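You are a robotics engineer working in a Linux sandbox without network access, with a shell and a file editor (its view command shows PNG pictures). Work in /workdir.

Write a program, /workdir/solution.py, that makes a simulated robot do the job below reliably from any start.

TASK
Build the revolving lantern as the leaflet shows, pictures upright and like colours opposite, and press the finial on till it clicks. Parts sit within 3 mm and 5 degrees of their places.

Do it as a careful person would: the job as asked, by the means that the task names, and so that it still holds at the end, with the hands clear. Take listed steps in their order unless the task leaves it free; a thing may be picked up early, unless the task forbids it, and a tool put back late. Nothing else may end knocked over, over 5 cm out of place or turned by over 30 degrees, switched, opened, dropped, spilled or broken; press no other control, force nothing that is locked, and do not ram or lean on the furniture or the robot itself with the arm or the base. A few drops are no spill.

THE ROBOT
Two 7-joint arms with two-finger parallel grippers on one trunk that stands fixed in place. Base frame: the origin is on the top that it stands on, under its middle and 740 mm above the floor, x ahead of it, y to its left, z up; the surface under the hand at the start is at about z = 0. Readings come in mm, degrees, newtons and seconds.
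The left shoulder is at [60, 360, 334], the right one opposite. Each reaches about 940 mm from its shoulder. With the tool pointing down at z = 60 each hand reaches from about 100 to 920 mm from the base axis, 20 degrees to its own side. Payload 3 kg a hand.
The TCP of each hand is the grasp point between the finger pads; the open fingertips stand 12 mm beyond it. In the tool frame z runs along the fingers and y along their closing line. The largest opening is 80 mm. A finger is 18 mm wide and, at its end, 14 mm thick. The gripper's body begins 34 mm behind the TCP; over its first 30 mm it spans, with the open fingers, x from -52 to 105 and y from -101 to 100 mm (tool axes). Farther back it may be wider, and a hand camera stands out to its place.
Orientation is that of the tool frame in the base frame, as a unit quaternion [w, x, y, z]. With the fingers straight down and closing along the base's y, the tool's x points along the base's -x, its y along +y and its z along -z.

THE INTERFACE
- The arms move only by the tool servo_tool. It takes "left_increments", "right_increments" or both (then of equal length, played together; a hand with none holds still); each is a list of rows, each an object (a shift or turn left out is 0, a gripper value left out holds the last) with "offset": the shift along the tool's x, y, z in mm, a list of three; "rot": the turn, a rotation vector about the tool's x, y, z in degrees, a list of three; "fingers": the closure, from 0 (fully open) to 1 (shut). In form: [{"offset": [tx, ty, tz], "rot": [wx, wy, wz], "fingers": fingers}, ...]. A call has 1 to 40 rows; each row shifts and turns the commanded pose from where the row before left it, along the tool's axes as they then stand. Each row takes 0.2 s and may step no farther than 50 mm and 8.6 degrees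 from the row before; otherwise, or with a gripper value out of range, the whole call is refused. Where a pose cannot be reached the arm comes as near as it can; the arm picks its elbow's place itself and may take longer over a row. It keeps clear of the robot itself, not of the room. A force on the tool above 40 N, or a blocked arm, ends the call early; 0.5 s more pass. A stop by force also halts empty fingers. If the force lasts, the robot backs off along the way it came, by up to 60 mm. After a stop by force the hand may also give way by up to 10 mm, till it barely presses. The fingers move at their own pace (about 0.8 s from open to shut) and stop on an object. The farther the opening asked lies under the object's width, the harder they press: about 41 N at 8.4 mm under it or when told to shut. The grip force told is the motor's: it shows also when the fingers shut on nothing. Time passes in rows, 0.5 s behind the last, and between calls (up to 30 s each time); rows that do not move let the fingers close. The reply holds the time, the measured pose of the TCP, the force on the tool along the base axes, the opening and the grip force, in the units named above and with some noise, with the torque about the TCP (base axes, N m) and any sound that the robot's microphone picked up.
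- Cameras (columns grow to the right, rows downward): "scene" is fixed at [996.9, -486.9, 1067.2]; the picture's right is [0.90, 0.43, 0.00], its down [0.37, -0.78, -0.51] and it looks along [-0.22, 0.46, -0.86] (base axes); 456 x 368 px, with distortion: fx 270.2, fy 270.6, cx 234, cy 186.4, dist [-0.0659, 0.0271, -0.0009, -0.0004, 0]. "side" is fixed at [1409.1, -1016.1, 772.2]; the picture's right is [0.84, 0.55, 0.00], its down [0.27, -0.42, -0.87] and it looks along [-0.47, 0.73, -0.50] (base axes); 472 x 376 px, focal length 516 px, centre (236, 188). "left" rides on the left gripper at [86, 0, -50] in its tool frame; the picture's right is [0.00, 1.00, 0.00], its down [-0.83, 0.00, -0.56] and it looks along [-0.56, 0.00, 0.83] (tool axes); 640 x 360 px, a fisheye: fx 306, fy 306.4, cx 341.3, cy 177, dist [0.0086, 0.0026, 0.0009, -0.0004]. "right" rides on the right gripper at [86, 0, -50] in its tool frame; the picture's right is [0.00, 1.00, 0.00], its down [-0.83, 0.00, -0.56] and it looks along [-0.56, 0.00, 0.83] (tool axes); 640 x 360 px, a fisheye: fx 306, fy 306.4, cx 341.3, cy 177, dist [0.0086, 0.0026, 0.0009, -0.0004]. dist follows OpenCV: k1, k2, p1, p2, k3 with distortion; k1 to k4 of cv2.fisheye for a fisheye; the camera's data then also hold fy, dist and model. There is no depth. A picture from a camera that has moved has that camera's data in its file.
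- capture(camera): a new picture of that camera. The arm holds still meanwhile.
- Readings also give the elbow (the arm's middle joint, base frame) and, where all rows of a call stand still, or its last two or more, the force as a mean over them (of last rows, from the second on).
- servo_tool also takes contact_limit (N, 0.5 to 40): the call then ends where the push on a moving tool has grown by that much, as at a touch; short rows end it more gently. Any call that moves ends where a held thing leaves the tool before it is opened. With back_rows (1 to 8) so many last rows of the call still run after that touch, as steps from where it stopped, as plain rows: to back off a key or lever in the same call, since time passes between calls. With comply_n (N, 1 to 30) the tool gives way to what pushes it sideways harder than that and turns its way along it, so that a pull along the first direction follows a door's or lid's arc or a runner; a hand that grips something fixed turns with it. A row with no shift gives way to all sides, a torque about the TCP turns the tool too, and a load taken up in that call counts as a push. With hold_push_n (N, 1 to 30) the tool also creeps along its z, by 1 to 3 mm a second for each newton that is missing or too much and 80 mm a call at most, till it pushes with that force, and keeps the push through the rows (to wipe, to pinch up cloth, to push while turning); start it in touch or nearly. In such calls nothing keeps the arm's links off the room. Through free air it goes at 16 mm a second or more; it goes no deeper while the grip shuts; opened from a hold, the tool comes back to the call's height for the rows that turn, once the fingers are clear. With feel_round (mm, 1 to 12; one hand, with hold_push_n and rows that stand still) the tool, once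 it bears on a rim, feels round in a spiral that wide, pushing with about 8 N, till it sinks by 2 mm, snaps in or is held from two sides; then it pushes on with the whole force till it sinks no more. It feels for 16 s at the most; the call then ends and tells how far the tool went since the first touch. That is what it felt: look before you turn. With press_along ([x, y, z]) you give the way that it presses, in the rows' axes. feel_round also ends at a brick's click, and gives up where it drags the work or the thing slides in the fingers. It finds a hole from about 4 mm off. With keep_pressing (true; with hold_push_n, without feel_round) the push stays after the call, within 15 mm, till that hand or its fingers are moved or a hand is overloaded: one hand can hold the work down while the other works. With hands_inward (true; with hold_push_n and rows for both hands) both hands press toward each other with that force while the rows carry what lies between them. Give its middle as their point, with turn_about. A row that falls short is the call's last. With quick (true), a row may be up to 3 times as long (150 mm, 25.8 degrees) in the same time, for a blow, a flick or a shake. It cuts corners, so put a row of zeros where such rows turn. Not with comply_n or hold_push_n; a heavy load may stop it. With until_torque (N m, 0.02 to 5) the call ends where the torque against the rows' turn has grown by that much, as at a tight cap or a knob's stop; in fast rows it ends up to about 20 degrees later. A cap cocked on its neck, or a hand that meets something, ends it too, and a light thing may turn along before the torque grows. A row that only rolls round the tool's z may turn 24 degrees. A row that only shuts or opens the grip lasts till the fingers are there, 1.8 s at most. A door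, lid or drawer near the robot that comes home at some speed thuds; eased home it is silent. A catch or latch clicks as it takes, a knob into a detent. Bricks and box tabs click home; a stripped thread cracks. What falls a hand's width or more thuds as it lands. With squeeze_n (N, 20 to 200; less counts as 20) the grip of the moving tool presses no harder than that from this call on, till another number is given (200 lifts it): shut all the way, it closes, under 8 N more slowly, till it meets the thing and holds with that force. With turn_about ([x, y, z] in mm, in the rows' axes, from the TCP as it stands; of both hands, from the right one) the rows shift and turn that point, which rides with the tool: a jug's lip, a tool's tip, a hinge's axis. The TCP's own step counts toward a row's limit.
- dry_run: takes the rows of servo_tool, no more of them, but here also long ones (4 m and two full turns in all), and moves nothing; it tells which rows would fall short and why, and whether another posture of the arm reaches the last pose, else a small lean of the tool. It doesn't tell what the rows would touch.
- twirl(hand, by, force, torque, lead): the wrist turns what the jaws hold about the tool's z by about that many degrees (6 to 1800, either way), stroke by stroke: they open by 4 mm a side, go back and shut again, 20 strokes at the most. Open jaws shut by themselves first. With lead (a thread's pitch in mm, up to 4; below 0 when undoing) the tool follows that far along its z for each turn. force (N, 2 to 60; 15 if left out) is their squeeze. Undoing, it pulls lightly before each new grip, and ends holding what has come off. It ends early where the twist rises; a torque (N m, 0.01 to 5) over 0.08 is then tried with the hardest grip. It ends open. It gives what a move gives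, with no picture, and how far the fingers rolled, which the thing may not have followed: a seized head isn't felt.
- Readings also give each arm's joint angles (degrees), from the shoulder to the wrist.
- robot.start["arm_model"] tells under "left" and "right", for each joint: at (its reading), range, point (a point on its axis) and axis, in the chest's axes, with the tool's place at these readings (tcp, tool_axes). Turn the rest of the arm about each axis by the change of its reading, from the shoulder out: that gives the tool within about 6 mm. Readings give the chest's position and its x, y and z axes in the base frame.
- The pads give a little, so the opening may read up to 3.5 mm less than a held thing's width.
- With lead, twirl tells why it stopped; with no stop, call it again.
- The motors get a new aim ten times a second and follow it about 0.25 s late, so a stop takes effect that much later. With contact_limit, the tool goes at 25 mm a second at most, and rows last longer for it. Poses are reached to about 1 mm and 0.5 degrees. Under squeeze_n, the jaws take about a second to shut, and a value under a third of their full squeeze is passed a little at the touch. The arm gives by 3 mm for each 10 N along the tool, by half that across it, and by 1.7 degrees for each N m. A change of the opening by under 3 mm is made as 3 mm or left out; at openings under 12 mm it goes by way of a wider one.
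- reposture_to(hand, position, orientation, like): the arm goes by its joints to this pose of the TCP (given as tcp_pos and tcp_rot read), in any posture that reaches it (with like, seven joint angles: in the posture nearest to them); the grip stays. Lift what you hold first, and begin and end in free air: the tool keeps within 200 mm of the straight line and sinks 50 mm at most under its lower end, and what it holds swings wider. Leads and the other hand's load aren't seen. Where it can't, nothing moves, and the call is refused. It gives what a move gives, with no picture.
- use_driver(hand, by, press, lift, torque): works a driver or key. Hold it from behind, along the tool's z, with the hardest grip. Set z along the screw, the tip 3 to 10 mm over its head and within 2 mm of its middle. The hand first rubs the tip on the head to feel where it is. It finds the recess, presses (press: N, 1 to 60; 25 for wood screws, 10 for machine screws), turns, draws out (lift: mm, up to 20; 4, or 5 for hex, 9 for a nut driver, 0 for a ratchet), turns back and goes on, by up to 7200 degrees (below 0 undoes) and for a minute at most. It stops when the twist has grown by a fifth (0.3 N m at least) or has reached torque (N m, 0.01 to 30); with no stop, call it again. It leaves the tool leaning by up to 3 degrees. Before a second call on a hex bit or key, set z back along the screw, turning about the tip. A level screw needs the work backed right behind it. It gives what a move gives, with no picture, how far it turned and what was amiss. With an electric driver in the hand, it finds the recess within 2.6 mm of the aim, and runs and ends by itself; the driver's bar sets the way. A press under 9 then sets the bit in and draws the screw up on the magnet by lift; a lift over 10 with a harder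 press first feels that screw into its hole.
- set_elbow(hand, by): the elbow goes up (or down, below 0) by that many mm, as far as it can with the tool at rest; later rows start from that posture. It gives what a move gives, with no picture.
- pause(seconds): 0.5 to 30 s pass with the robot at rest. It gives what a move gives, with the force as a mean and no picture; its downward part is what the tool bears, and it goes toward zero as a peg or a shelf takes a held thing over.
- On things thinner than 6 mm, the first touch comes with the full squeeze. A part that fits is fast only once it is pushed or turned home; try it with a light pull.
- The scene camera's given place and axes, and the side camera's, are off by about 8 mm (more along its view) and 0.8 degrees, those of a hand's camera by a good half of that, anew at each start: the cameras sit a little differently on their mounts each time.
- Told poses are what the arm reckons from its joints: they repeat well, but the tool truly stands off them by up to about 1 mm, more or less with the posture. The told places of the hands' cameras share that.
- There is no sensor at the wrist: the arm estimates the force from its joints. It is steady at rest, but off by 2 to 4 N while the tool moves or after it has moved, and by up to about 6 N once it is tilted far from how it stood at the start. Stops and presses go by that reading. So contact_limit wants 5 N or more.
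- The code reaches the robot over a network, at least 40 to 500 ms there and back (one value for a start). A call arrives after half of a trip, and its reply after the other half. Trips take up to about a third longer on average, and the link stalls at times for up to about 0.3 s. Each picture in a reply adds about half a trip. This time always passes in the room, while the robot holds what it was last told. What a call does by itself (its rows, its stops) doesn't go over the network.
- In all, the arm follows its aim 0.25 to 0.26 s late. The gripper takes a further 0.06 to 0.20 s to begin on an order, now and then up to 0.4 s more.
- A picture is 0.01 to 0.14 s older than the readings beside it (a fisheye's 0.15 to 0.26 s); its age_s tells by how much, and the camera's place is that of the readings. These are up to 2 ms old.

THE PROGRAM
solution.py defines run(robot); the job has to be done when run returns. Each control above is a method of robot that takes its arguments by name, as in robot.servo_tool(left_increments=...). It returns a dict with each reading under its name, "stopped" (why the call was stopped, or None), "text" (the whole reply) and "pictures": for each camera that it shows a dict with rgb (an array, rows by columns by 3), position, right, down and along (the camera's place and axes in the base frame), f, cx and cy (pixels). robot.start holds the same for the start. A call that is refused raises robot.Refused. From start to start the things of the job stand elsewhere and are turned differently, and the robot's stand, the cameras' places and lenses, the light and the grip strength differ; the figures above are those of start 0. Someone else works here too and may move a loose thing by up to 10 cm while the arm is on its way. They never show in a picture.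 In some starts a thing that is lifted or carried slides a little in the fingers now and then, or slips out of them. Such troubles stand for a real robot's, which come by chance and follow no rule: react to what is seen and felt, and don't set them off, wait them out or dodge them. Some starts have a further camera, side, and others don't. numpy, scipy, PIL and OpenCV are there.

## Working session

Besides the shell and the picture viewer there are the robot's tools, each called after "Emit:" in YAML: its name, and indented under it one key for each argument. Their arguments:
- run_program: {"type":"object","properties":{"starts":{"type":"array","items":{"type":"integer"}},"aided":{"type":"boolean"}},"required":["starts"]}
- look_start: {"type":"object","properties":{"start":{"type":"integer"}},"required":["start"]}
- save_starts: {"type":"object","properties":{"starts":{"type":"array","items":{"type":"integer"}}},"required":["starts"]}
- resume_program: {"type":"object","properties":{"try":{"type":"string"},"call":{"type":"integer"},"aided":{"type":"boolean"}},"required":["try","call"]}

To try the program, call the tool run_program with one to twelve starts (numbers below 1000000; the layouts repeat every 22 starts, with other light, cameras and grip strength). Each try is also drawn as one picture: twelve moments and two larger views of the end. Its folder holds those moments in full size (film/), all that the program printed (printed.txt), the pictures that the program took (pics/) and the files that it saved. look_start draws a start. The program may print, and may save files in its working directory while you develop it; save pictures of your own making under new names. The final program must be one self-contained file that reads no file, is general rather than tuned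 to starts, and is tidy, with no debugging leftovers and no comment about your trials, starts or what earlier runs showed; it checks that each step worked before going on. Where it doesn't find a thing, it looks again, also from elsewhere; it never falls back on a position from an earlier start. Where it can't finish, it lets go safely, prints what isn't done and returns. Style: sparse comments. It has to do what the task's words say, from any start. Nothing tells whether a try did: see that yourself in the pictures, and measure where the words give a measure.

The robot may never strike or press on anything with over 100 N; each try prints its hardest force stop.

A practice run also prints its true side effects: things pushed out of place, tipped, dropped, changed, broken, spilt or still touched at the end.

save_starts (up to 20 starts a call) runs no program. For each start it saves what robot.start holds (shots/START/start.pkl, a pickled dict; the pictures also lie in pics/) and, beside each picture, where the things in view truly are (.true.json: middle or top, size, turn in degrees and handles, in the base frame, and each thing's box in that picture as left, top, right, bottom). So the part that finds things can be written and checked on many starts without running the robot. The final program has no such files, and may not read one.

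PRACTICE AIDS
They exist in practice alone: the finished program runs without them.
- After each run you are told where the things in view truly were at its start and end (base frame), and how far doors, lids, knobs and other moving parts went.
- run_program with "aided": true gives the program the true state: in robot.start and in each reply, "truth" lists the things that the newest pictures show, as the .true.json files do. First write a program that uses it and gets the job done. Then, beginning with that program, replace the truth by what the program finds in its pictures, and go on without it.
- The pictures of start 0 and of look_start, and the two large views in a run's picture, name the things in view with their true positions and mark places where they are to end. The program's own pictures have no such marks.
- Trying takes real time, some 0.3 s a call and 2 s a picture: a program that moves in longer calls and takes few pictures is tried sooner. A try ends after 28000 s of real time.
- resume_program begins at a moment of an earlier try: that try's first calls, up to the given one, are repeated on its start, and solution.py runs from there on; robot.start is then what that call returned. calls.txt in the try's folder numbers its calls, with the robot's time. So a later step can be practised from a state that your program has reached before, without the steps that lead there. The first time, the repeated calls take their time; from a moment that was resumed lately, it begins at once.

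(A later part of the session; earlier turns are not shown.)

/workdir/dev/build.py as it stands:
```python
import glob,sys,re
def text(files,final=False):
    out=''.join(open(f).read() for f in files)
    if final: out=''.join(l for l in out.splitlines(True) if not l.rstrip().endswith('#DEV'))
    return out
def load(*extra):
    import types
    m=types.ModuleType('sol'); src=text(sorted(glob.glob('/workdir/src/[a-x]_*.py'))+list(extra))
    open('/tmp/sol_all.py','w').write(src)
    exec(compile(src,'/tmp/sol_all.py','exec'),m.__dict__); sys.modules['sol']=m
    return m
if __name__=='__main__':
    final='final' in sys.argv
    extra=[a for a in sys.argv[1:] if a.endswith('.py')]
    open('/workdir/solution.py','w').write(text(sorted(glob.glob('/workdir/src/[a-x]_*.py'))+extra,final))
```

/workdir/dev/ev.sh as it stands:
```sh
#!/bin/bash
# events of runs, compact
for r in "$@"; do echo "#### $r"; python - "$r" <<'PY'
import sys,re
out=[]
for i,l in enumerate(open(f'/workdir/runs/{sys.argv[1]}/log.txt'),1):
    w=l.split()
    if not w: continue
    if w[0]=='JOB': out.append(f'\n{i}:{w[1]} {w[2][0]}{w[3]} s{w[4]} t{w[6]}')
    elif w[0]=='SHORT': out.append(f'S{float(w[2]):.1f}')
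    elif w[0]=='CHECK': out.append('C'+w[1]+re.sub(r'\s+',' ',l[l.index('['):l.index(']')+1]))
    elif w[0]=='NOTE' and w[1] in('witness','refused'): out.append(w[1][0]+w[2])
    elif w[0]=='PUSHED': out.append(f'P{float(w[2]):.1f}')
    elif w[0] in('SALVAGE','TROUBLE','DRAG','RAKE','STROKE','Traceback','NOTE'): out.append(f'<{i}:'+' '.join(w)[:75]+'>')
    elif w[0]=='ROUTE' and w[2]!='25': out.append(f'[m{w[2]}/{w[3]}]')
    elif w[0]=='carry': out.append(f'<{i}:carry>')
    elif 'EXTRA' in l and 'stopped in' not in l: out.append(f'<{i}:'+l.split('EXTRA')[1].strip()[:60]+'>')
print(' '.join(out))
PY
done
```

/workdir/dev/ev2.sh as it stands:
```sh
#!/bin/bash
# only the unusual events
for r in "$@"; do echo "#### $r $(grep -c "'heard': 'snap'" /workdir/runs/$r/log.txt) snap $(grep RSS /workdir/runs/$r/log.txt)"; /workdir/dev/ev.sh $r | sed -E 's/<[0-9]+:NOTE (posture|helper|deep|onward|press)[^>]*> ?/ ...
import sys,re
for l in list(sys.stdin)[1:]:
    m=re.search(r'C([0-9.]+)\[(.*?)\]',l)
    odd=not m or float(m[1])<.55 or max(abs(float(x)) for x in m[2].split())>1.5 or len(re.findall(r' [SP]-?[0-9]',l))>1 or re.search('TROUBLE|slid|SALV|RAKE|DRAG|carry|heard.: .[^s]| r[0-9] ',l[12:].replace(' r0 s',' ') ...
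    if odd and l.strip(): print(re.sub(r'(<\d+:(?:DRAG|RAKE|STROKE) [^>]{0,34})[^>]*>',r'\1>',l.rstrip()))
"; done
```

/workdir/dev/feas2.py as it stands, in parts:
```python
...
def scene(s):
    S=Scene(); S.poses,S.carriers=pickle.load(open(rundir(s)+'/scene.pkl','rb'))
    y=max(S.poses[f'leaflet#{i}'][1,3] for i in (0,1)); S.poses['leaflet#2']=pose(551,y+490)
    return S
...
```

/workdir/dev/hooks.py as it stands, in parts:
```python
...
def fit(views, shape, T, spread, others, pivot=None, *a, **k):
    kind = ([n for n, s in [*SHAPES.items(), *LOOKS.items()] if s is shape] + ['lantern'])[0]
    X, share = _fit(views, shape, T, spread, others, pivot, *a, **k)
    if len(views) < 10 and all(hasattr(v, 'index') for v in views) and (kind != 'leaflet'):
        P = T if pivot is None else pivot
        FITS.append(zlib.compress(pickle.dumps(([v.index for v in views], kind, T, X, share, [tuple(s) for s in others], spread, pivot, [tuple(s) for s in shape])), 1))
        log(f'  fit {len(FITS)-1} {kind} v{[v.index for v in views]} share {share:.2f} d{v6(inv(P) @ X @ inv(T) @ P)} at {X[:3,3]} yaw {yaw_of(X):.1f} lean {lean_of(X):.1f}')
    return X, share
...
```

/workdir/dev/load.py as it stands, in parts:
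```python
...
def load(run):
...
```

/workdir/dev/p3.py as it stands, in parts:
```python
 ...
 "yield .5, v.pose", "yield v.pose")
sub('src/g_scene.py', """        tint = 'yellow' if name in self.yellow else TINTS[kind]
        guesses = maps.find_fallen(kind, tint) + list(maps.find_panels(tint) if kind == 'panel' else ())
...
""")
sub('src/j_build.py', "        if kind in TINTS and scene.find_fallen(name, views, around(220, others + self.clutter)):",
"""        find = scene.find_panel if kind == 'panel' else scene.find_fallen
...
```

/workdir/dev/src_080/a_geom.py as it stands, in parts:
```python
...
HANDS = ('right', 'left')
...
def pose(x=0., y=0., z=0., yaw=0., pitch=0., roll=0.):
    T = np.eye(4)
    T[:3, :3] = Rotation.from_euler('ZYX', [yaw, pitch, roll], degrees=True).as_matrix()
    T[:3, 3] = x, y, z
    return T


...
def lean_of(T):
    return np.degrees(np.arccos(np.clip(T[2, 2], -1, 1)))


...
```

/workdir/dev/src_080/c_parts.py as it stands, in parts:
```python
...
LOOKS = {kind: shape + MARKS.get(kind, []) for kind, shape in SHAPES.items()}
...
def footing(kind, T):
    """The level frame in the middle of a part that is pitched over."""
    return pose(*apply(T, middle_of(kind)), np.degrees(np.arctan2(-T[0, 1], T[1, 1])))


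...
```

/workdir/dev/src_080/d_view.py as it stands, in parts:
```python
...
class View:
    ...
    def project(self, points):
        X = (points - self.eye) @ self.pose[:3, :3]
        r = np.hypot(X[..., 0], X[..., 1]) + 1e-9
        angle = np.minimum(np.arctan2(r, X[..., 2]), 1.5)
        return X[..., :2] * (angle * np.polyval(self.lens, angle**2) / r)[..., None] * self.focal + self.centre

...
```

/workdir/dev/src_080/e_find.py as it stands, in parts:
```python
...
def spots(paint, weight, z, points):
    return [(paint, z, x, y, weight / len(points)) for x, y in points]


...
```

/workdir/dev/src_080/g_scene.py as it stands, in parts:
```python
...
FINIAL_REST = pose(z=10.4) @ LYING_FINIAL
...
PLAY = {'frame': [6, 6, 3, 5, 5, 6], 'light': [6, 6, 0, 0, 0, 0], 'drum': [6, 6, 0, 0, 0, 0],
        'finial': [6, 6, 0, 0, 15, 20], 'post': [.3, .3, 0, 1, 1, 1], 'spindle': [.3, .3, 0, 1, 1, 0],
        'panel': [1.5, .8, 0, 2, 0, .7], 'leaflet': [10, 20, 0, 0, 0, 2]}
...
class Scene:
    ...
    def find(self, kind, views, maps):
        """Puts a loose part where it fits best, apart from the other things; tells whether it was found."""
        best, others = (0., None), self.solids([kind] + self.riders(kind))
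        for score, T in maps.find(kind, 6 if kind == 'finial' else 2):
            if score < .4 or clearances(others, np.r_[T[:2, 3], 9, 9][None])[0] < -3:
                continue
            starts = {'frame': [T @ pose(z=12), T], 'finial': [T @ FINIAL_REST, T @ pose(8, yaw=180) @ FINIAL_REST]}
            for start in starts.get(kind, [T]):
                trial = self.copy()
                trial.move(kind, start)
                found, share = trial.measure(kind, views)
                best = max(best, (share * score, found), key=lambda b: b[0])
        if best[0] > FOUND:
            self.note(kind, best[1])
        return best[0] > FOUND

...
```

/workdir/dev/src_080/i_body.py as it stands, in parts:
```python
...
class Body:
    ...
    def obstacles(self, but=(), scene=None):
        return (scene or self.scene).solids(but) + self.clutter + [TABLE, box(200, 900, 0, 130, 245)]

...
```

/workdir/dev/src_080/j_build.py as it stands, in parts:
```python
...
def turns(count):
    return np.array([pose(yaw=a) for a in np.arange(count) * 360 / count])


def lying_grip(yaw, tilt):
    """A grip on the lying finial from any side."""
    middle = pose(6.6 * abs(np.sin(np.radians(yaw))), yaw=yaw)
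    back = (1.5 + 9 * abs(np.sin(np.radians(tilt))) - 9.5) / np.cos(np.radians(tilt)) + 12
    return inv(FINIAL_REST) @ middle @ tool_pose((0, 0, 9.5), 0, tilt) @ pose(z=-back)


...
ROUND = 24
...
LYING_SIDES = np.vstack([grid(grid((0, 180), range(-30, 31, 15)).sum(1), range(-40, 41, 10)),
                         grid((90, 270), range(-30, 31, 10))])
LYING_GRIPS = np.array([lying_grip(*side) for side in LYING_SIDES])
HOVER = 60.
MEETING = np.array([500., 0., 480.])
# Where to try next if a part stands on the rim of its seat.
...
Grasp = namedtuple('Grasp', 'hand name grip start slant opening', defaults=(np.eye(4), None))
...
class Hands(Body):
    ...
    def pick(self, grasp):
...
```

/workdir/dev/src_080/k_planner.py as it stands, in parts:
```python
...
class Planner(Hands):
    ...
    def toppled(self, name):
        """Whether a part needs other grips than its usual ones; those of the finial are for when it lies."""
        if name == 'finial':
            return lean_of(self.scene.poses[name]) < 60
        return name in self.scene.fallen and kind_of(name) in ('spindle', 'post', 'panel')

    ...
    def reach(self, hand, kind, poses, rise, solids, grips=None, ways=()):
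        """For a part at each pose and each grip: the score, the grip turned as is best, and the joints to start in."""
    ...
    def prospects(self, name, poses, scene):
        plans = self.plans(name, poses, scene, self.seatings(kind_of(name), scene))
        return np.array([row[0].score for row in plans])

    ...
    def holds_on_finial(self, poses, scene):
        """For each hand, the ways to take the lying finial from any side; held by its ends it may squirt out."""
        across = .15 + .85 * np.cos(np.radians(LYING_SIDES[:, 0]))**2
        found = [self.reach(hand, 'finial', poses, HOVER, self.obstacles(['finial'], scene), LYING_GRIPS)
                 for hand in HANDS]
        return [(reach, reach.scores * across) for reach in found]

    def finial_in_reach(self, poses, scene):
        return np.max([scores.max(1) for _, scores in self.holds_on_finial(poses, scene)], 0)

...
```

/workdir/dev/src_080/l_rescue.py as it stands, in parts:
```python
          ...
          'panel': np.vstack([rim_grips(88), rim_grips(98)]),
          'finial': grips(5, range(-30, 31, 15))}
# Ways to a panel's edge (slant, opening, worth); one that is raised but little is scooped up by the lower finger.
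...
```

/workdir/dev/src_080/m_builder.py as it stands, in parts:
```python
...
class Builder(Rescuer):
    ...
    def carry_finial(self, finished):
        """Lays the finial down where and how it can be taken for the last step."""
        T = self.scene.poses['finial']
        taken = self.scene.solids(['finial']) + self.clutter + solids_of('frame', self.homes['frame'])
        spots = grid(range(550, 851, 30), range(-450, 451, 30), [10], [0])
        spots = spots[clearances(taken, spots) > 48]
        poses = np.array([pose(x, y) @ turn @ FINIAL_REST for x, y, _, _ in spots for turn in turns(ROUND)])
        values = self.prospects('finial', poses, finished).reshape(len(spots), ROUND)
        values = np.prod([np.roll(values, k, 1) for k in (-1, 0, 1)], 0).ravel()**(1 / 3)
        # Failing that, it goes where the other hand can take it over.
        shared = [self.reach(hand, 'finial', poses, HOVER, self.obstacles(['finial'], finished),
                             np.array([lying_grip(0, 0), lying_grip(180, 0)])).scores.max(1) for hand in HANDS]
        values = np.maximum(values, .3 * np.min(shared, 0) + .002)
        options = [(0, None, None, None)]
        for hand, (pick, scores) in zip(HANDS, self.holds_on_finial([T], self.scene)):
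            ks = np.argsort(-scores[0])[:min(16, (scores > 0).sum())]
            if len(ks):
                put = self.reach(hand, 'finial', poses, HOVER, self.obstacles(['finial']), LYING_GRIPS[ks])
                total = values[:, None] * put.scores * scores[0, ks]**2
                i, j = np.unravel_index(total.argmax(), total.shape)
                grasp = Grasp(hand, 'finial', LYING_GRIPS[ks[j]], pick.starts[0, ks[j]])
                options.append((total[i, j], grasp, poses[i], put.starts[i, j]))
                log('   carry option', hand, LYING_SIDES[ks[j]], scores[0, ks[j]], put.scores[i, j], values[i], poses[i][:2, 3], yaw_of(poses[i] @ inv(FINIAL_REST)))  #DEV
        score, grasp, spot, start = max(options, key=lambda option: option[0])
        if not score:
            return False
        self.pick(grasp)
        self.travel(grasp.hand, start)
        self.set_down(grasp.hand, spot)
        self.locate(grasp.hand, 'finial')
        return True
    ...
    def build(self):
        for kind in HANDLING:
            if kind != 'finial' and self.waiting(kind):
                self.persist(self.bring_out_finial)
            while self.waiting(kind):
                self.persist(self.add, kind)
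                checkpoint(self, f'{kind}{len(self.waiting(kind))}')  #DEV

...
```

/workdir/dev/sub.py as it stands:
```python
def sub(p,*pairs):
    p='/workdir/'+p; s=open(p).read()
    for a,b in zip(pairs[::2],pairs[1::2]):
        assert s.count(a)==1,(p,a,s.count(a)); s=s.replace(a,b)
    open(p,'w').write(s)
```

```bash
cd /workdir; bash dev/ev2.sh 080_start141 080_start142 080_start143 080_start144 080_start145 080_start146 080_start147 2>&1 | cut -c1-220 | grep -E "####|<"
```

```text
#### 080_start141 1 snap RSS 822 cpu 220
<76:RAKE finial 0.10731956052384396 ('right> <96:TROUBLE the post slipped out of the fingers> <118:RAKE finial 0.0636087740084345 ('right'> <141:STROKE 0.2513746603710073 0.1890495818411> w0.49 S-1.3 C0.5[ 0.38 -0.11 0.0
615:drum l0 s0.66 t40 w0.98 S1.4 S1.3 C0.62[0.22 0.44 1.06] <733:DRAG post stand post#0 left [36. 6. -0.>
1062:post#0 l0 s0.96 t5 w0.45 S-0.2 C0.77[0.36 0.2 0.06] <1165:DRAG panel stand panel#1 left [24. 2. ->
1786:roof r0 s0.94 t0 w0.3 S0.9 C0.47[-0.87 0.34 0.23] <1883:carry>
#### 080_start142 1 snap RSS 739 cpu 236
446:drum l0 s0.91 t10 w0.9 S1.3 C0.73[0.87 0.32 1.13] <541:DRAG post stand post#3 left [36. -4. 0.>
872:post#2 l2 s0.96 t5 w0.7 S0.1 C0.83[-0.43 0.09 -0.16] <978:DRAG panel stand panel#2 left [-23. -5.>
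1593:roof r0 s0.98 t0 w0.39 S1.7 C0.67[ 0.17 -0.35 0.54] <1692:carry> <1890:carry>
#### 080_start143 1 snap RSS 737 cpu 239
<77:carry> <78:carry> <273:RAKE light 0.20577065727562255 ('left',> <297:STROKE 0.31548411555427136 0.287349938766> w0.41 S0.3 C0.48[-0.07 -0.06 0.1 ]
634:drum l0 s0.67 t-20 w0.46 S0.8 C0.78[ 3.28 -2.62 1.15] <731:TROUBLE the drum does not sit right>
1135:post#2 l1 s0.96 t-5 w0.39 S0.1 C0.84[ 0.05 0.3 -0.1 ] <1240:DRAG panel stand panel#1 left [ 8. -0. >
1417:panel#1 l2 s0.79 t20 w0.34 <1484:NOTE slid [0.4 5.1 0.3]> <1523:NOTE slid [-0.1 -1.1 -7. ]> S-7.6 C0.69[ 0.09 0.19 -0.44]
1866:roof r0 s0.95 t0 w0.37 S0.2 C0.47[-0.49 -0.28 -0.01] <1963:carry> <1964:carry>
#### 080_start144 1 snap RSS 496 cpu 169
711:post#2 l3 s0.96 t5 w0.66 S0.2 C0.86[-0.04 -0.26 0.17] <810:carry>
#### 080_start145 1 snap RSS 256 cpu 190
441:drum l0 s0.77 t30 w0.96 S1.3 C0.65[-0.44 0.56 1.02] <534:DRAG post stand post#0 right [36. 2. 0.>
867:post#2 l1 s0.97 t5 w0.42 S0.2 C0.95[-0.4 -0.13 0.08] <968:DRAG panel stand panel#1 left [15. -6. >
#### 080_start146 1 snap RSS 861 cpu 271
<77:carry> <274:RAKE light 0.036653115264415684 ('left'> <298:STROKE 0.13234723587735717 0.087952747772> w0.23 S0.7 C0.63[ 0.08 -0.08 0.08]
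652:drum l0 s0.59 t20 w0.75 S1.0 C0.72[0.76 0.08 0.82] <752:DRAG post stand post#0 left [ 19. -17. >
1087:post#3 l3 s0.73 t-15 w0.27 S0.5 C0.91[-0.37 0.01 0.16] <1193:DRAG panel stand panel#1 left [24. -2. > <1253:DRAG base post#2 left [-35. 20. 0.] 0.3> <1255:carry> <1256:carry> <1451:DRAG base post#2 left [-35. 20. 0.
2075:roof r0 s0.98 t0 w0.3 S1.4 C0.52[-0.67 0.26 0.15] <2172:carry> <2173:carry>
2373:finial r0 s0.84 t65 w0.23 S1.3 <2545:{'heard': 'snap'}> C0.47[-0.09 -0.02 0.07]
#### 080_start147 1 snap RSS 384 cpu 195
<78:carry> <79:carry>
516:drum l0 s0.77 t30 w1.08 S1.3 C0.6[-0.08 0.76 0.89] <612:DRAG post stand post#0 right [36. 1. 0.>
```

```bash
cd /workdir; sed -n '606,626p' runs/080_start138/log.txt | cut -c1-200 | grep -E "fit|view"; cat dev/load.py; cat dev/t92.py | head -40; cat dev/show.py | head -40
```

```text
  view 28 left
  view 29 left
  view 30 left
  fit 403 finial v[28, 29, 30] share 0.40 d[ 4.27  0.23  0.    0.   30.42 11.96] at [761.41  47.3   17.92] yaw 98.7 lean 139.1
  fit 404 finial v[28, 29, 30] share 0.34 d[  4.68  -0.25  -0.     0.   -14.4    6.22] at [764.16  32.11  11.2 ] yaw -74.3 lean 94.6
import pickle,numpy as np,cv2
from sol import *
def load(run):
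    vs,fs=pickle.load(open(f'/workdir/runs/{run}/fits.pkl','rb')); V=[]
    import zlib; fs=[pickle.loads(zlib.decompress(f)) if isinstance(f,bytes) else f for f in fs]
    for d in vs:
        if isinstance(d['rgb'],bytes): d['rgb']=cv2.imdecode(np.frombuffer(d['rgb'],np.uint8),1)
        v=View.__new__(View); v.__dict__.update(d); v.fingers=[Solid(*s) for s in d['fingers']]; v.maps={}; v.slack=0.
        v.image=cv2.GaussianBlur((v.rgb/d['grey']).astype(np.float32),(0,0),.6); V.append(v)
    F=[f[:5]+([Solid(*s) for s in f[5]],)+f[6:] for f in fs]
    return {v.index:v for v in V},F
# offline find_fallen / find_panel on recorded searches
import build,sys,re,glob,os,time,pickle
build.load('/workdir/dev/hooks.py')
import sol; sol.log=lambda *a:0
from load import *
def cases():
    for d in sorted(glob.glob('/workdir/runs/0*/')):
        fs=sorted(glob.glob(d+'found_*.pkl'),key=lambda f:int(re.findall(r'\d+',f)[-1]))
        if not fs: continue
        views,out=[],[]
        for l in open(d+'log.txt'):
            if l.startswith(('TROUBLE','STROKE','NOTE dropped','DROP')): views=[]
            elif l.startswith('  view'): views.append(int(l.split()[1]))
            elif 'FOUND' in l: out.append(views[-7:]); views=[]
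        for f,v in zip(fs,out):
            if len(v)==7: yield d.split('/')[-2],f,v
if __name__=='__main__':
  last=None
  for n,(run,f,idx) in enumerate(cases()):
    name,sc,cl=pickle.load(open(f,'rb')); kind=kind_of(name)
    if sys.argv[1] in 'ab':
        if kind not in sys.argv[2] or hash(n)%2!='ab'.index(sys.argv[1]): continue
    elif str(n) not in sys.argv: continue
    if run!=last: V,F=load(run); last=run
    s=Scene(); s.__dict__.update(sc); T0=s.poses[name]; was=name in s.fallen; c=apply(T0,middle_of(kind)); s.fallen.discard(name); t=time.time()
    views=[V[i] for i in idx]
    maps=Maps(views,s.solids([name])+[Solid(*x) for x in cl],(max(c[0]-220,460),min(max(c[0],600)+220,960)),(c[1]-220,c[1]+220))
    ok=(s.find_panel if kind=='panel' else s.find_fallen)(name,views,maps); T=s.poses[name]
    print(n,run,name,'was',was,c.round(),'now',ok,apply(T,middle_of(kind)).round(1),T[:3,2].round(2),round(s.measure(name,views)[1],2),getattr(s,'dbg',''),f'{time.time()-t:.0f}s',flush=True)
import sys,pickle,cv2,numpy as np
L=pickle.load(open(sys.argv[1]+'/log.pkl','rb'))
idx=[int(a) for a in sys.argv[3:]] or range(len(L))
sc=float(sys.argv[2])
ims=[]
for i in idx:
    tag,h,r=L[i]; im=r['pictures'][h]['rgb'][:,:,::-1]
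    im=cv2.resize(im,None,fx=sc,fy=sc,interpolation=cv2.INTER_CUBIC)
    im=np.ascontiguousarray(im[::-1,::-1])
    cv2.putText(im,f'{i} {tag}',(5,20),0,0.7,(0,255,255),2); ims.append(im)
n=max(1,int(2000//ims[0].shape[1]))
n=min(n,len(ims))
while len(ims)%n: ims.append(ims[0]*0)
cv2.imwrite('/workdir/view/v.png',np.vstack([np.hstack(ims[i:i+n]) for i in range(0,len(ims),n)]))
```

```bash
cd /workdir; cat src/i_body.py; cat src/e_find.py
```

```text
# ---------------------------------------------------------------- moving and looking

Load = namedtuple('Load', 'name in_hand start carrier origin')
# Tool poses (point, heading, tilt, spin) from which the right hand looks the table over; the left mirrors them.
SURVEY = (((700, -200, 390), 0, 0, -100), ((600, -330, 400), 0, -15, 180), ((720, -480, 380), 0, 0, 90),
          ((720, -160, 380), 10, 5, 100), ((790, -110, 340), 15, 25, 15), ((790, -430, 340), 0, 25, 0))
PARKING = ((520, -470, 440), 0, 0, 90)


class Body:
    """The robot with what it knows of its surroundings."""

    def __init__(self, robot):
        self.robot, self.state = robot, robot.start
        self.arms = {hand: Arm(hand, self.state['chest position']) for hand in HANDS}
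        self.scene, self.clutter = Scene(), []
        self.loads, self.aims, self.clicked = dict.fromkeys(HANDS), {}, False
        self.mounts = {hand: np.eye(4) for hand in HANDS}
        self.greys = {hand: np.full(3, 128.) for hand in HANDS}

    def call(self, control, **arguments):
        try:
            self.state = getattr(self.robot, control)(**arguments)
        except self.robot.Refused as refusal:
            raise Refusal(f'a move was refused: {refusal}')
        self.clicked |= any(sound in str(self.state.get('heard')) for sound in ('snap', 'click'))
        return self.state['stopped']

    def tool(self, hand):
        T = moved(np.eye(4), self.state[hand + '_tcp_pos'])
        T[:3, :3] = Rotation.from_quat(np.roll(self.state[hand + '_tcp_rot'], -1)).as_matrix()
        return T

    def joints(self, hand):
        return self.arms[hand].from_readings(self.state[hand + '_joint angles'])

    def gap(self, hand):
        return self.state[hand + '_finger_gap']

    def force(self, hand):
        return np.array(self.state[hand + '_ft_force'], float)

    def held(self, hand):
        return self.tool(hand) @ self.loads[hand].in_hand

    def obstacles(self, but=(), scene=None):
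        return (scene or self.scene).solids(but) + self.clutter + [TABLE, box(200, 900, 0, 130, 245)]

    def bulk(self, hand, q, margin=0., tool_balls=((0, -55, -50, 75), (0, 55, -50, 75), (50, 0, -60, 75))):
        """Solids that cover an arm and its hand."""
        balls = self.arms[hand].balls(q, tool_balls).reshape(-1, 4)
        return [ball(r + margin, 0)._replace(pose=pose(x, y, z)) for x, y, z, r in balls]

    def glide(self, hand, T, speed=150., gap=None, **options):
        """Moves the tool straight to T; with a contact limit, only till it touches."""
        change = inv(self.tool(hand)) @ T
        shift, turn = change[:3, 3], rotvec(change[:3, :3])
        n = int(max(np.linalg.norm(shift) / (.2 * speed), np.linalg.norm(turn) / 6)) + 1
        rows = [{'offset': (shift @ twist(np.r_[0, 0, 0, turn * i / n])[:3, :3] / n).tolist(), 'rot': (turn / n).tolist()}
                for i in range(n)]
        if gap is not None:
            rows[0]['fingers'] = 1 - gap / 80
        for i in range(0, len(rows), 40):
            stopped = self.call('servo_tool', **{hand + '_increments': rows[i:i + 40]}, **options)
            if stopped and 'contact_limit' not in options:
                raise Failed(f'the {hand} arm was stopped: {stopped}')
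            if stopped:
                return stopped

    def nudge(self, hand, shift, speed=150., **options):
        return self.glide(hand, moved(self.tool(hand), shift), speed, **options)

    def fingers(self, hand, gap, **options):
        self.call('servo_tool', **{hand + '_increments': [{'fingers': 1 - gap / 80}]}, **options)

    def travel(self, hand, goal):
        """Takes the arm to the joint pose by a clear way."""
        arm, load, other = self.arms[hand], self.loads[hand], OTHER[hand]
        balls = arm.hand_balls(self.gap(hand))
        if load:
            # It may slide down in the fingers.
            shapes = [solids_of(load.name, moved(load.in_hand, -sag * self.tool(hand)[2, :3])) for sag in (0, 14)]
            balls = np.vstack([balls, *map(cover, shapes)])
        solids, self.aims[hand] = self.obstacles() + self.bulk(other, self.joints(other)), goal
        if self.loads[other]:
            solids += solids_of(self.loads[other].name, self.held(other))
        for margin in (25, 12, 4):
            legs = route(arm, self.joints(hand), goal, balls, solids, margin)
            if legs:
                break
        else:
            raise NoWay(f'the {hand} arm finds no clear way')
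        log('ROUTE', hand, margin, len(legs) - 1)  #DEV
        # Given a long leg at once, the robot would choose a way of its own.
        for a, b in zip(legs, legs[1:]):
            for q in np.linspace(a, b, int(np.abs(b - a).max()) + 2)[1:]:
                self.swing(hand, q)

    def swing(self, hand, q, halvings=3):
        """Goes straight to a joint pose; a way that is refused as a whole is taken in halves."""
        T = self.arms[hand].frames(q)[0, 7]
        try:
            stopped = self.call('reposture_to', hand=hand, position=T[:3, 3].tolist(), like=self.arms[hand].to_readings(q),
                                orientation=np.roll(Rotation.from_matrix(T[:3, :3]).as_quat(), 1).tolist())
        except Refusal:
            log('NOTE refused', halvings)  #DEV
            if not halvings:
                raise
            self.swing(hand, (self.joints(hand) + q) / 2, halvings - 1)
            return self.swing(hand, q, halvings - 1)
        if stopped:
            raise Failed(f'the {hand} arm was stopped on its way: {stopped}')

    def posture(self, hand, point, heading, tilt, spin):
        s = self.arms[hand].side
        T = tool_pose(np.multiply(point, [1, s, 1]), heading * s, tilt, spin * s)
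        return self.arms[hand].solve(T[None], np.zeros(1))[0]

    def park(self, hand):
        q = self.posture(hand, *PARKING)
        if np.abs(q - self.joints(hand)).max() > .1:
            try:
                self.travel(hand, q)
            except NoWay:
                self.travel(OTHER[hand], self.posture(OTHER[hand], *PARKING))
                self.travel(hand, q)

    def approach(self, hand, goal):
        """Travels once the other arm is out of the way."""
        self.park(OTHER[hand])
        self.travel(hand, goal)

    def look(self, hand, past_load=True, settle=True):
        if settle:
            self.call('pause', seconds=.5)
        view = View(self.robot.capture(camera=hand)['pictures'][hand], hand, self.tool(hand), self.gap(hand))
        view.pose = view.told @ self.mounts[hand]
        self.greys[hand] = view.balance(self.greys[hand])
        if past_load and self.loads[hand]:
            view.fingers += solids_of(self.loads[hand].name, self.held(hand))
        return view

    def survey(self):
        views = []
        for hand in HANDS:
            for viewpoint in SURVEY:
                self.approach(hand, self.posture(hand, *viewpoint))
                views.append(self.look(hand))
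        return views

    def get_bearings(self):
        """Rises clear of the table, looks it over, sets the cameras' mounts right and finds all parts."""
        for hand in HANDS:
            self.nudge(hand, UP * max(0, 420 - self.tool(hand)[2, 3]), 220, gap=80)
        self.scene.poses['unknown'] = pose()
        self.park('right')
        views = self.survey()
        del self.scene.poses['unknown']
        # The pads are looked for only once the mounts are roughly known.
        for slack, pad_weight in ((16, 0), (8, 100)):
            self.mounts = calibrate(views, slack, pad_weight)
            for v in views:
                v.pose = v.told @ self.mounts[v.hand]
        self.scene.find_leaflets(views)
        for kind in LOOSE:
            if kind in ('base', 'finial'):
                maps = Maps(views, self.scene.solids(), y_range=(-680, 640))
            if not self.scene.find(kind, views, maps):
                raise Failed(f'the {kind} is nowhere to be seen')
        self.clutter = Maps(views, self.scene.solids(), (500, 920), (-560, 560)).clutter()
        return views


# ---------------------------------------------------------------- finding parts

def spots(paint, weight, z, points):
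    return [(paint, z, x, y, weight / len(points)) for x, y in points]


def circle(r, n=12, x=0.):
    a = np.arange(n) * 2 * np.pi / n
    return np.c_[x + r * np.cos(a), r * np.sin(a)]


def outline(hx, hy, n=5):
    t = np.linspace(-.85, .85, n)
    return np.vstack([grid(t * hx, (-hy, hy)), grid((-hx, hx), t * hy)])


# Turns to try, and the colours expected (weight over 0) or not (under 0) around a part on the table.
PROBES = {
    'base': (range(0, 90, 5), spots('red', .5, 18, outline(63, 63)) + spots('red', .5, 18, outline(30, 30, 3))
             + spots('red', -.7, 18, outline(82, 82))),
    'frame': (range(0, 90, 5), spots('red', .5, 24, outline(62, 62)) + spots('red', .5, 24, outline(43, 43))
              + spots('red', -.6, 24, outline(82, 82)) + spots('red', -.6, 24, outline(15, 15, 2))),
    'roof': (range(0, 90, 5), spots('green', .7, 12, outline(57, 57)) + spots('red', .3, 54, circle(7, 6))
             + spots('green', -.7, 12, outline(71, 71))),
    'light': ([0], spots('cream', 1, 18, np.vstack([circle(9), circle(16)])) + spots('cream', -1, 18, circle(27))),
    'drum': ([0], spots('fan', .7, 54, circle(24, 17)) + spots('red', .5, 72, circle(3, 4))
             + spots('fan', -.5, 54, circle(41, 17))),
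    'finial': (range(0, 360, 15), spots('wood', .5, 10, circle(7, 8)) + spots('wood', .5, 6, circle(3.5, 6, 13))
               + spots('wood', -.8, 10, circle(28, 16, 4)) + spots('wood', -.4, 10, circle(15, 8)[2:7])
               + spots('red', -1, 10, circle(16, 8, 4)) + spots('green', -1, 10, circle(16, 8, 4))),
    'post stand': (range(0, 360, 3), spots('wood', .7, 18, outline(94, 24, 7))
                   + spots('wood', .3, 120, grid(POST_SLOTS, [0])) + spots('wood', -.7, 18, outline(110, 40, 7))),
    'panel stand': (range(0, 180, 4), spots('print', .4, 110, grid((-40, -20, 0, 20, 40), PANEL_SLOTS))
                    + spots('print', .6, 54, grid((-40, -20, 0, 20, 40), PANEL_SLOTS))
                    + spots('print', -.7, 110, outline(60, 68)) + spots('red', -.5, 18, outline(30, 36))),
    'leaflet': (np.arange(-21, 21.1, 1.5), [p for inset, weight in ((6, .5), (-6, -.5)) for p in
                spots('white', weight, 2, grid([96 - inset], np.linspace(-200, 200, 21)))
                + spots('white', weight, 2, grid(range(-10, 91, 10), (inset - 210, 210 - inset)))]),
}


TINTS = {'light': 'cream', 'spindle': 'wood', 'drum': 'fan', 'post': 'wood', 'panel': 'pink', 'frame': 'red',
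         'roof': 'green', 'finial': 'wood'}


class Maps:
    """Several views laid over each other on level planes."""
    CELL, MARGIN = 2, 130

    def __init__(self, views, solids, x_range=(440, 960), y_range=(-720, 1000)):
        self.views, self.solids, self.layers = views, solids, {}
        self.xs, self.ys = (np.arange(*r, self.CELL, dtype=np.float32) for r in (x_range, y_range))
        self.depths, self.proofs, self.plain = [], [], []
        for v in views:
            pixels = np.stack(np.meshgrid(*(np.arange(0, n + 4, 4.) for n in v.size)), -1)
            rays = v.rays(pixels)
            hits = cast(v.fingers + solids, v.eye, rays.reshape(-1, 3)).reshape(-1, *pixels.shape[:2])
            depth = hits.min(0)
            wooden, broad = np.array([(s.paint == 'wood', s.half[0] > 20) for s in v.fingers + solids]).T[:, hits.argmin(0)]
            self.depths.append(np.where(v.shows(pixels), np.minimum(depth, 650), 0).astype(np.float32))
            ahead = v.eye[0] - v.eye[2] * rays[..., 0] / np.minimum(rays[..., 2], -.01)
            proof = np.where(np.isfinite(depth), .35 + np.where(wooden, np.where(broad, .35, -.35), 0), (ahead > 480) & (ahead < 930))
            self.proofs.append(cv2.erode(proof.astype(np.float32), None))
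            # Before a wooden stand, a wooden part shows by its edges alone.
            relief = cv2.morphologyEx(v.image[..., 1], cv2.MORPH_GRADIENT, np.ones((7, 7))) / (v.image[..., 1] + .1)
            self.plain.append(v.read(np.float32(wooden & broad), np.indices(v.size).T / 4) * ramp(relief, .25, .1))

    def plane(self, z):
        """For each view, where it shows the cells at a height, and how much it counts there."""
        points = np.stack(np.meshgrid(self.xs, self.ys, [z]), -1)[:, :, 0]
        for v, depth in zip(self.views, self.depths):
            pixels, distance = v.project(points).astype(np.float32), np.linalg.norm(points - v.eye, axis=-1)
            weight = (v.read(depth, pixels / 4) > distance - 5) * np.minimum(300 / distance, 1)
            yield pixels, weight.astype(np.float32)

    def layer(self, paint, z):
        if (paint, z) not in self.layers:
            total = weights = 0
            for v, (pixels, weight) in zip(self.views, self.plane(z)):
                like = v.read(likeness(paint, v.image).astype(np.float32), pixels)
                total, weights = total + like * weight, weights + weight
            self.layers[paint, z] = np.pad(cv2.GaussianBlur(total / (weights + .1), (0, 0), .8), self.MARGIN)
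        return self.layers[paint, z]

    def clutter(self):
        """Low blocks wherever something coloured shows beside the known things."""
        layer = self.layer('colour', 10)[self.MARGIN:-self.MARGIN, self.MARGIN:-self.MARGIN]
        rows, columns = np.nonzero(cv2.erode(layer, np.ones((3, 3))) > .6)
        points = np.c_[self.xs[columns], self.ys[rows], np.full((len(rows), 2), [10, 0])]
        cells = np.unique(np.rint(points[clearances(self.solids, points) > 9, :2] / 16), axis=0) * 16
        return [box(10, 10, 0, 10, x, y) for x, y in cells]

    def find(self, kind, count=1, floor=0, apart=40):
        """The best places for a part that stands upright at a height, as (score, pose)."""
        yaws, probes = PROBES[kind]
        best = np.full((len(self.ys), len(self.xs)), -9, np.float32)
        turn = np.zeros_like(best)
        for yaw in yaws:
            score, R = np.zeros_like(best), pose(yaw=yaw)[:2, :2]
            for paint, z, x, y, weight in probes:
                i, j = np.rint(R @ [x, y] / self.CELL).astype(int) + self.MARGIN
                score = cv2.scaleAdd(self.layer(paint, floor + z)[j:j + len(self.ys), i:i + len(self.xs)], weight, score)
            turn[score > best] = yaw
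            best = np.maximum(best, score)
        found = []
        for _ in range(count):
            j, i = np.unravel_index(best.argmax(), best.shape)
            found.append((float(best[j, i]), pose(self.xs[i], self.ys[j], floor, turn[j, i])))
            best[np.hypot(self.xs - self.xs[i], self.ys[:, None] - self.ys[j]) < apart] = -9
        return found

    def find_panels(self, tint):
        """Poses of panels that would show as the largest patches of a tint."""
        corners = np.array([(-48, 0, 0), (48, 0, 0), (48, 109, 0), (-48, 109, 0)], float)
        for v in self.views:
            mask = cv2.morphologyEx(np.uint8(likeness(tint, v.image) > .5), cv2.MORPH_CLOSE, np.ones((7, 7)))
            for patch in sorted(cv2.findContours(mask, cv2.RETR_EXTERNAL, cv2.CHAIN_APPROX_NONE)[0], key=cv2.contourArea)[-2:]:
                rays = v.local_rays(patch[:, 0])
                hull = cv2.convexHull(np.float32(rays[:, :2] / rays[:, 2:]))
                quad = next(q for slack in np.geomspace(.005, 9, 60) if len(q := cv2.approxPolyDP(hull, slack, True)) < 5)
                for turn in range(2 * (len(quad) == 4 and cv2.contourArea(patch) > 600)):
                    _, turns, shifts, _ = cv2.solvePnPGeneric(corners, np.roll(quad, turn, 0), np.eye(3), None,
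                                                              flags=cv2.SOLVEPNP_IPPE)
                    for r, t in zip(turns, shifts):
                        yield v.pose @ twist(np.r_[t[:, 0], np.degrees(r[:, 0])]) @ pose(roll=-90)

    def unexplained(self, paint, heights):
        """How surely each cell (x, y, z) holds a paint; it proves most where the bare table should show."""
        likes = [np.float32(likeness(paint, v.image) * (1 - plain * (paint == 'wood'))) for v, plain in zip(self.views, self.plain)]
        space = []
        for z in heights:
            total = weights = 0
            for v, like, proof, (pixels, weight) in zip(self.views, likes, self.proofs, self.plane(z)):
                like = v.read(like, pixels)
                weight = weight * (1 - like * (1 - v.read(proof, pixels / 4)))
                total, weights = total + like * weight, weights + weight
            space.append((total / (weights + .6 + z / 200)).T**2)
        return np.pad(np.stack(space, -1), 1)

    def find_fallen(self, kind, tint, count=16):
        """The best poses for a part at any slant, as (score, pose): random ones are bred to fill its paint."""
        space, middle = self.unexplained(tint, range(0, 190, self.CELL)), middle_of(kind)
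        corner, random = np.array([self.xs[0], self.ys[0], 0]) - self.CELL, np.random.default_rng(0)
        cells = np.argwhere(space > .02)
        space[tuple(cells.T)] *= clearances(self.solids, np.c_[corner + self.CELL * cells, np.ones(len(cells))], 2) > 0
        points = middle + random.uniform(-85, 85, (200000, 3))
        tinted = [s for s in SHAPES[kind] if s.paint not in (None, 'red', 'maroon', 'gold')]
        gaps = clearances(tinted, np.c_[points, np.zeros(len(points))])
        inside = random.permutation(points[np.argsort(gaps)[:max(40, (gaps < 0).sum())]])
        probes = np.vstack([inside[:40], points[(gaps > 7) & (gaps < 10)][:40]]) - middle

        def scores(R, t):
            at = np.rint((probes @ R.as_matrix().transpose(0, 2, 1) + t[:, None] - corner) / self.CELL).astype(int)
            return space[tuple(np.clip(at, 0, np.array(space.shape) - 1).T)].T @ np.repeat([1, -.8], 40) / 40

        if not space.any():
            return []
        odds = space[tuple(cells.T)].astype(float)**2 + 1e-9
        t = corner + self.CELL * random.choice(cells, 200 * 300, p=odds / odds.sum()).astype(float)
        R = Rotation.from_quat(random.normal(size=(len(t), 4)))
        best = np.argsort(-np.concatenate([scores(R[k], t[k]) for k in np.split(np.arange(len(t)), 20)]))[:200]
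        R, t = R[best], t[best]
        for spread in np.geomspace(8, .7, 16):
            each, jitter = np.repeat(np.arange(len(t)), 30), random.normal(0, spread, (len(t) * 30, 6))
            jitter[::30] = 0
            R, t = Rotation.from_rotvec(1.3 * jitter[:, 3:], degrees=True) * R[each], t[each] + jitter[:, :3]
            values = scores(R, t).reshape(-1, 30)
            best = 30 * np.arange(len(values)) + values.argmax(1)
            R, t = R[best], t[best]
        found = []
        for k in np.argsort(-values.max(1)):
            T = twist(np.r_[t[k], R[k].as_rotvec(degrees=True)]) @ moved(np.eye(4), -middle)
            if all(np.abs(apply(T - other, [middle, 2 * middle])).max() > 7 for _, other in found):
                found.append((values[k].max(), T))
        return found[:count]
```

```bash
cd /workdir/dev; cat > t97.py <<'E'
import build,sys
build.load('/workdir/dev/hooks.py')
import sol; sol.log=lambda *a:0
from load import *
V,F=load('080_start138')
ims=[]
for i in (28,29,30,32,33,34):
    v=V[i]; p=v.project(np.array([762.,40,12])).astype(int)
    im=np.pad(v.rgb,((60,60),(60,60),(0,0)))[p[1]:p[1]+120,p[0]:p[0]+120]
    ims.append(cv2.resize(im[:,:,::-1],None,fx=3,fy=3,interpolation=cv2.INTER_CUBIC))
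cv2.imwrite('/workdir/view/v.png',np.vstack([np.hstack(ims[:3]),np.hstack(ims[3:])]))
for idx,k in (((28,29,30),403),((32,33,34),411)):
    f=F[k]; views=[V[i] for i in idx]; T=f[2]
    P=footing('finial',T)
    for dx in (0,8):
        S=pose(*(P@pose(dx))[:2,3])
        X,s=fit(views,LOOKS['finial'],S,PLAY['finial'],f[5],footing('finial',S),(8,4,2)); print(idx,X[:3,3],lean_of(X),s)
E
python t97.py
```

```text
(28, 29, 30) [763.31  39.85   0.  ] 0.8021124095037604 0.8827540104982083
(28, 29, 30) [763.33  39.87   0.  ] 0.5228016621106798 0.8827650383035973
(32, 33, 34) [759.01  25.89   0.01] 2.5086325387501347 0.8670520231213873
(32, 33, 34) [759.01  25.87   0.01] 2.507593530652457 0.872093023255814
```

View /workdir/view/v.png

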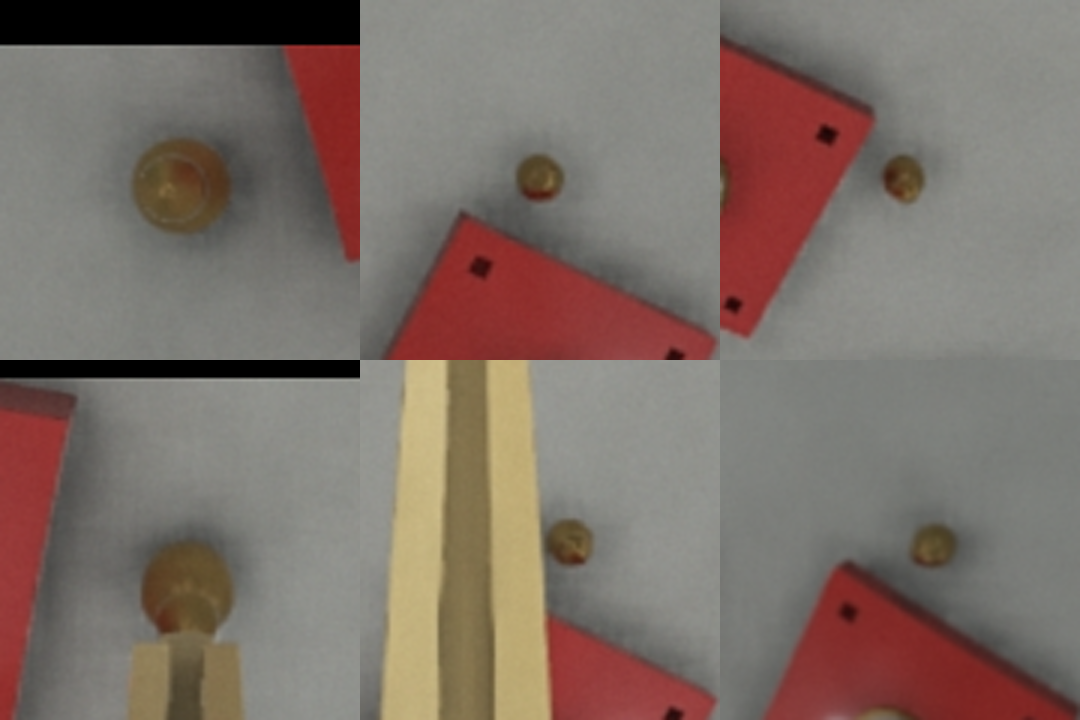

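```bash
cd /workdir; cat > /tmp/e1.py <<'E'
from sub import sub
sub('src/g_scene.py', """'finial': [T @ FINIAL_REST, T @ pose(8, yaw=180) @ FINIAL_REST]}""", """'finial': [T @ FINIAL_REST, T @ pose(8, yaw=180) @ FINIAL_REST, T]}""")
sub('src/j_build.py', """LYING_GRIPS = np.array([lying_grip(*side) for side in LYING_SIDES])
""", """LYING_GRIPS = np.array([lying_grip(*side) for side in LYING_SIDES])
STANDING_GRIPS = grips(5, range(-30, 31, 15))
""")
sub('src/l_rescue.py', """'finial': grips(5, range(-30, 31, 15))}""", """'finial': STANDING_GRIPS}""")
sub('src/k_planner.py', '''        """For each hand, the ways to take the lying finial from any side; held by its ends it may squirt out."""
        across = .15 + .85 * np.cos(np.radians(LYING_SIDES[:, 0]))**2
        found = [self.reach(hand, 'finial', poses, HOVER, self.obstacles(['finial'], scene), LYING_GRIPS)
                 for hand in HANDS]
        return [(reach, reach.scores * across) for reach in found]
''', '''        """For each hand, the ways to take the finial from any side; held by its ends it may squirt out."""
        grips, liking = LYING_GRIPS, .15 + .85 * np.cos(np.radians(LYING_SIDES[:, 0]))**2
        if self.toppled('finial'):
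            grips, liking = (turns(ROUND)[:, None] @ STANDING_GRIPS).reshape(-1, 4, 4), 1
        found = [self.reach(hand, 'finial', poses, HOVER, self.obstacles(['finial'], scene), grips) for hand in HANDS]
        return [(reach, reach.scores * liking) for reach in found]
''')
sub('src/m_builder.py', '''        """Lays the finial down where and how it can be taken for the last step."""
        T = self.scene.poses['finial']
''', '''        """Puts the finial down where and how it can be taken for the last step."""
        T, standing = self.scene.poses['finial'], self.toppled('finial')
''', '''        poses = np.array([pose(x, y) @ turn @ FINIAL_REST for x, y, _, _ in spots for turn in turns(ROUND)])
        values = self.prospects('finial', poses, finished).reshape(len(spots), ROUND)
        values = np.prod([np.roll(values, k, 1) for k in (-1, 0, 1)], 0).ravel()**(1 / 3)
''', '''        poses = np.vstack([pose(x, y) @ turns(ROUND) @ (pose() if standing else FINIAL_REST) for x, y in spots[:, :2]])
        values = self.finial_in_reach(poses, finished) if standing else self.prospects('finial', poses, finished)
        values = np.prod([np.roll(values.reshape(-1, ROUND), k, 1) for k in (-1, 0, 1)], 0).ravel()**(1 / 3)
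''', '''self.obstacles(['finial']), LYING_GRIPS[ks])''', '''self.obstacles(['finial']), pick.grips[0, ks])''',
'''Grasp(hand, 'finial', LYING_GRIPS[ks[j]], pick.starts[0, ks[j]])''', '''Grasp(hand, 'finial', pick.grips[0, ks[j]], pick.starts[0, ks[j]])''',
'''hand, LYING_SIDES[ks[j]], scores''', '''hand, ks[j], scores''')
E
PYTHONPATH=dev python /tmp/e1.py; cat dev/res.py dev/x3.py; cat src/h_plan.py
```

```text
# usage: res.py RUN TAG xfile [call]  -> solution.py that restores the checkpoint
import sys,pickle,zlib,base64,build,glob
run,tag,x=sys.argv[1:4]
d,sc,n=pickle.load(open(f'/workdir/runs/{run}/cp_{tag}.pkl','rb'))
if len(sys.argv)>4: n=int(sys.argv[4])
blob=base64.b64encode(zlib.compress(pickle.dumps((d,sc,n)))).decode()
open('/workdir/solution.py','w').write(build.text(sorted(glob.glob('/workdir/src/[a-x]_*.py'))+['/workdir/dev/hooks.py']+['/workdir/dev/'+f for f in x.split(',')])+f'\nBLOB = {blob!r}\n')
print('try',run,'call',n)
_begin, _run = Builder.begin, run
def begin(self):
    if 'BLOB' in globals(): restore(self, BLOB)
    else:
        _begin(self); checkpoint(self, 'survey')
        log('SCENE', {n: (T[:3, 3].round(1).tolist(), round(yaw_of(T), 1)) for n, T in self.scene.poses.items()}, self.scene.yellow)
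Builder.begin = begin
def run(robot):
    try: _run(robot)
    except Exception:
        log(traceback.format_exc()); print('EXC', traceback.format_exc()[-300:])
    dump()


# ---------------------------------------------------------------- planning

SWIVELS = np.arange(-60, 61, 15.)
FINGER_BALLS = 12


def cover(solids, radius=8.):
    """Balls that fill the given solids."""
    balls = []
    for s in solids:
        r = min(radius, max(s.half.min(), 4))
        inner = np.maximum(s.half - r, 0)
        points = grid(*(np.linspace(-h, h, int(np.ceil(h / 9)) + 1) for h in inner))
        if s.form != 'box':
            points[:, :2] *= np.minimum(1, inner[0] / (np.hypot(*points[:, :2].T) + 1e-9))[:, None]
        balls.append(np.c_[apply(s.pose, points), np.full(len(points), r)])
    return np.vstack(balls)


def upward(tool):
    """The steepest way up along the pads."""
    return unit(UP - tool[..., 2:3, 1] * tool[..., :3, 1])


def rate(arm, poses, rise, ways, gap, solids, now):
    """How well the arm rises from each tool pose and goes from it along each of the ways, and its joints when risen.

    The score is 0 where the arm falls short or touches a solid."""
    scores, starts = np.zeros(len(poses)), np.zeros((len(poses), 7))
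    ways = np.array([np.broadcast_to(way, (len(poses), 3)) for way in [rise * upward(poses), *ways]])
    steps = (np.linalg.norm(ways, axis=2).max(1) // 25).astype(int) + 1
    index, room = np.flatnonzero((np.abs(poses[:, 2, 1]) < .8) & arm.may_reach(poses)), np.full(len(poses), 30.)
    for way, t in [(ways[0], 0)] + [(way, (i + 1) / n) for way, n in zip(ways, steps) for i in range(n)]:
        gaps = clearances(solids, placed_balls(moved(poses[index], t * way[index]), arm.hand_balls(gap)), 15)
        body = np.where(gaps[:, :FINGER_BALLS].min(1) > .5, gaps[:, FINGER_BALLS:].min(1), 0)
        room[index] = np.minimum(room[index], 2 * body)
        index = index[room[index] > 0]
    if not len(index):
        return scores, starts
    index, swivel = np.repeat(index, len(SWIVELS)), np.tile(SWIVELS, len(index))
    room, joints = room[index], arm.solve(poses[index], swivel)[None]
    for leg in range(len(ways) + 1):
        if leg:
            goals = moved(poses[index], ways[leg - 1, index])
            joints = np.concatenate([joints, arm.follow(joints[0], goals, steps[leg - 1])[None]])
        keep = ~np.isnan(joints[leg, :, 0])
        if keep.any():
            room[keep] = np.minimum(room[keep], clearances(solids, arm.balls(joints[leg, keep]), 30).min(1))
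        keep &= room > 0
        if not keep.any():
            return scores, starts
        index, swivel, room, joints = index[keep], swivel[keep], room[keep], joints[:, keep]
    bend = -np.degrees(joints[:, :, 3].max(0))
    ease = np.exp(-np.abs(swivel) / 250 - np.abs(joints[1] - now).max(1) / 25) * (.4 + .6 * ramp(bend, 35, 60))
    score = (1 - np.exp(-(room / 8)**1.6)) * ease
    order = np.argsort(score)
    scores[index[order]], starts[index[order]] = score[order], joints[1, order]
    return scores, starts


def waypoints(arm, start, goal, count=900):
    """Joint poses above and around the way from start to goal, the nearer ones first."""
    random, spread = np.random.default_rng(0), np.linspace(0, 1, count)[:, None]
    vias = start + random.choice([0, .25, .5, .75, 1], (count, 1), p=[.27, .14, .18, .14, .27]) * (goal - start)
    vias = np.clip(vias + random.normal(0, [.3, .3, .3, .4, .7, .7, .7], (count, 7)) * spread, arm.low, arm.high)
    aside = random.normal([-.3, 0, 0], [.4, .4, 0], (count, 3)) * random.choice([0, 1, 1], (count, 1))
    rise = random.uniform(20, np.minimum(60 + 900 * spread, 300))
    vias = arm.follow(vias, moved(arm.frames(vias)[:, 7], rise * (UP + aside)), 4)
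    return vias[~np.isnan(vias[:, 0])]


def route(arm, start, goal, tool_balls, solids, margin):
    """Joint poses that lead from start to goal in straight legs, clear of the solids; None if none do."""
    ends = np.array([start, goal])
    end_tcp = arm.frames(ends)[:, 7, :3, 3]
    end_room = clearances(solids, arm.balls(ends, tool_balls), 40).min(1)

    def free(q):
        # The margin is less near the two ends, where things may be close.
        away = np.linalg.norm(arm.frames(q)[:, 7, None, :3, 3] - end_tcp, axis=2)
        near = np.minimum(away / 8 + np.maximum(end_room, 0), away / 2 + end_room) - 2
        return clearances(solids, arm.balls(q, tool_balls), margin + 1).min(1) > np.minimum(margin, near.min(1))

    def clear(a, b):
        q = np.linspace(a, b, int(np.abs(a - b).max() / .03) + 6)
        return free(q[2::5]).all() and free(q).all()

    def shortened(way):
        if len(way) < 3:
            return way
        k = next(k for k in range(len(way) - 1, 0, -1) if k == 1 or clear(way[0], way[k]))
        return way[:1] + shortened(way[k:])

    if clear(start, goal):
        return [start, goal]
    # Two trees of ways grow from the ends till they share a pose.
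    vias, trees = waypoints(arm, start, goal), ([[start]], [[goal]])
    for via in vias[free(vias)][:250]:
        for tree in trees:
            nearest = sorted(tree[1:], key=lambda way: np.linalg.norm(way[-1] - via) + len(way) / 4)[:2]
            for way in tree[:1] + nearest:
                if clear(way[-1], via):
                    tree.append(way + [via])
                    break
        if all(tree[-1][-1] is via for tree in trees):
            return shortened(trees[0][-1] + trees[1][-1][-2::-1])
    return None
```

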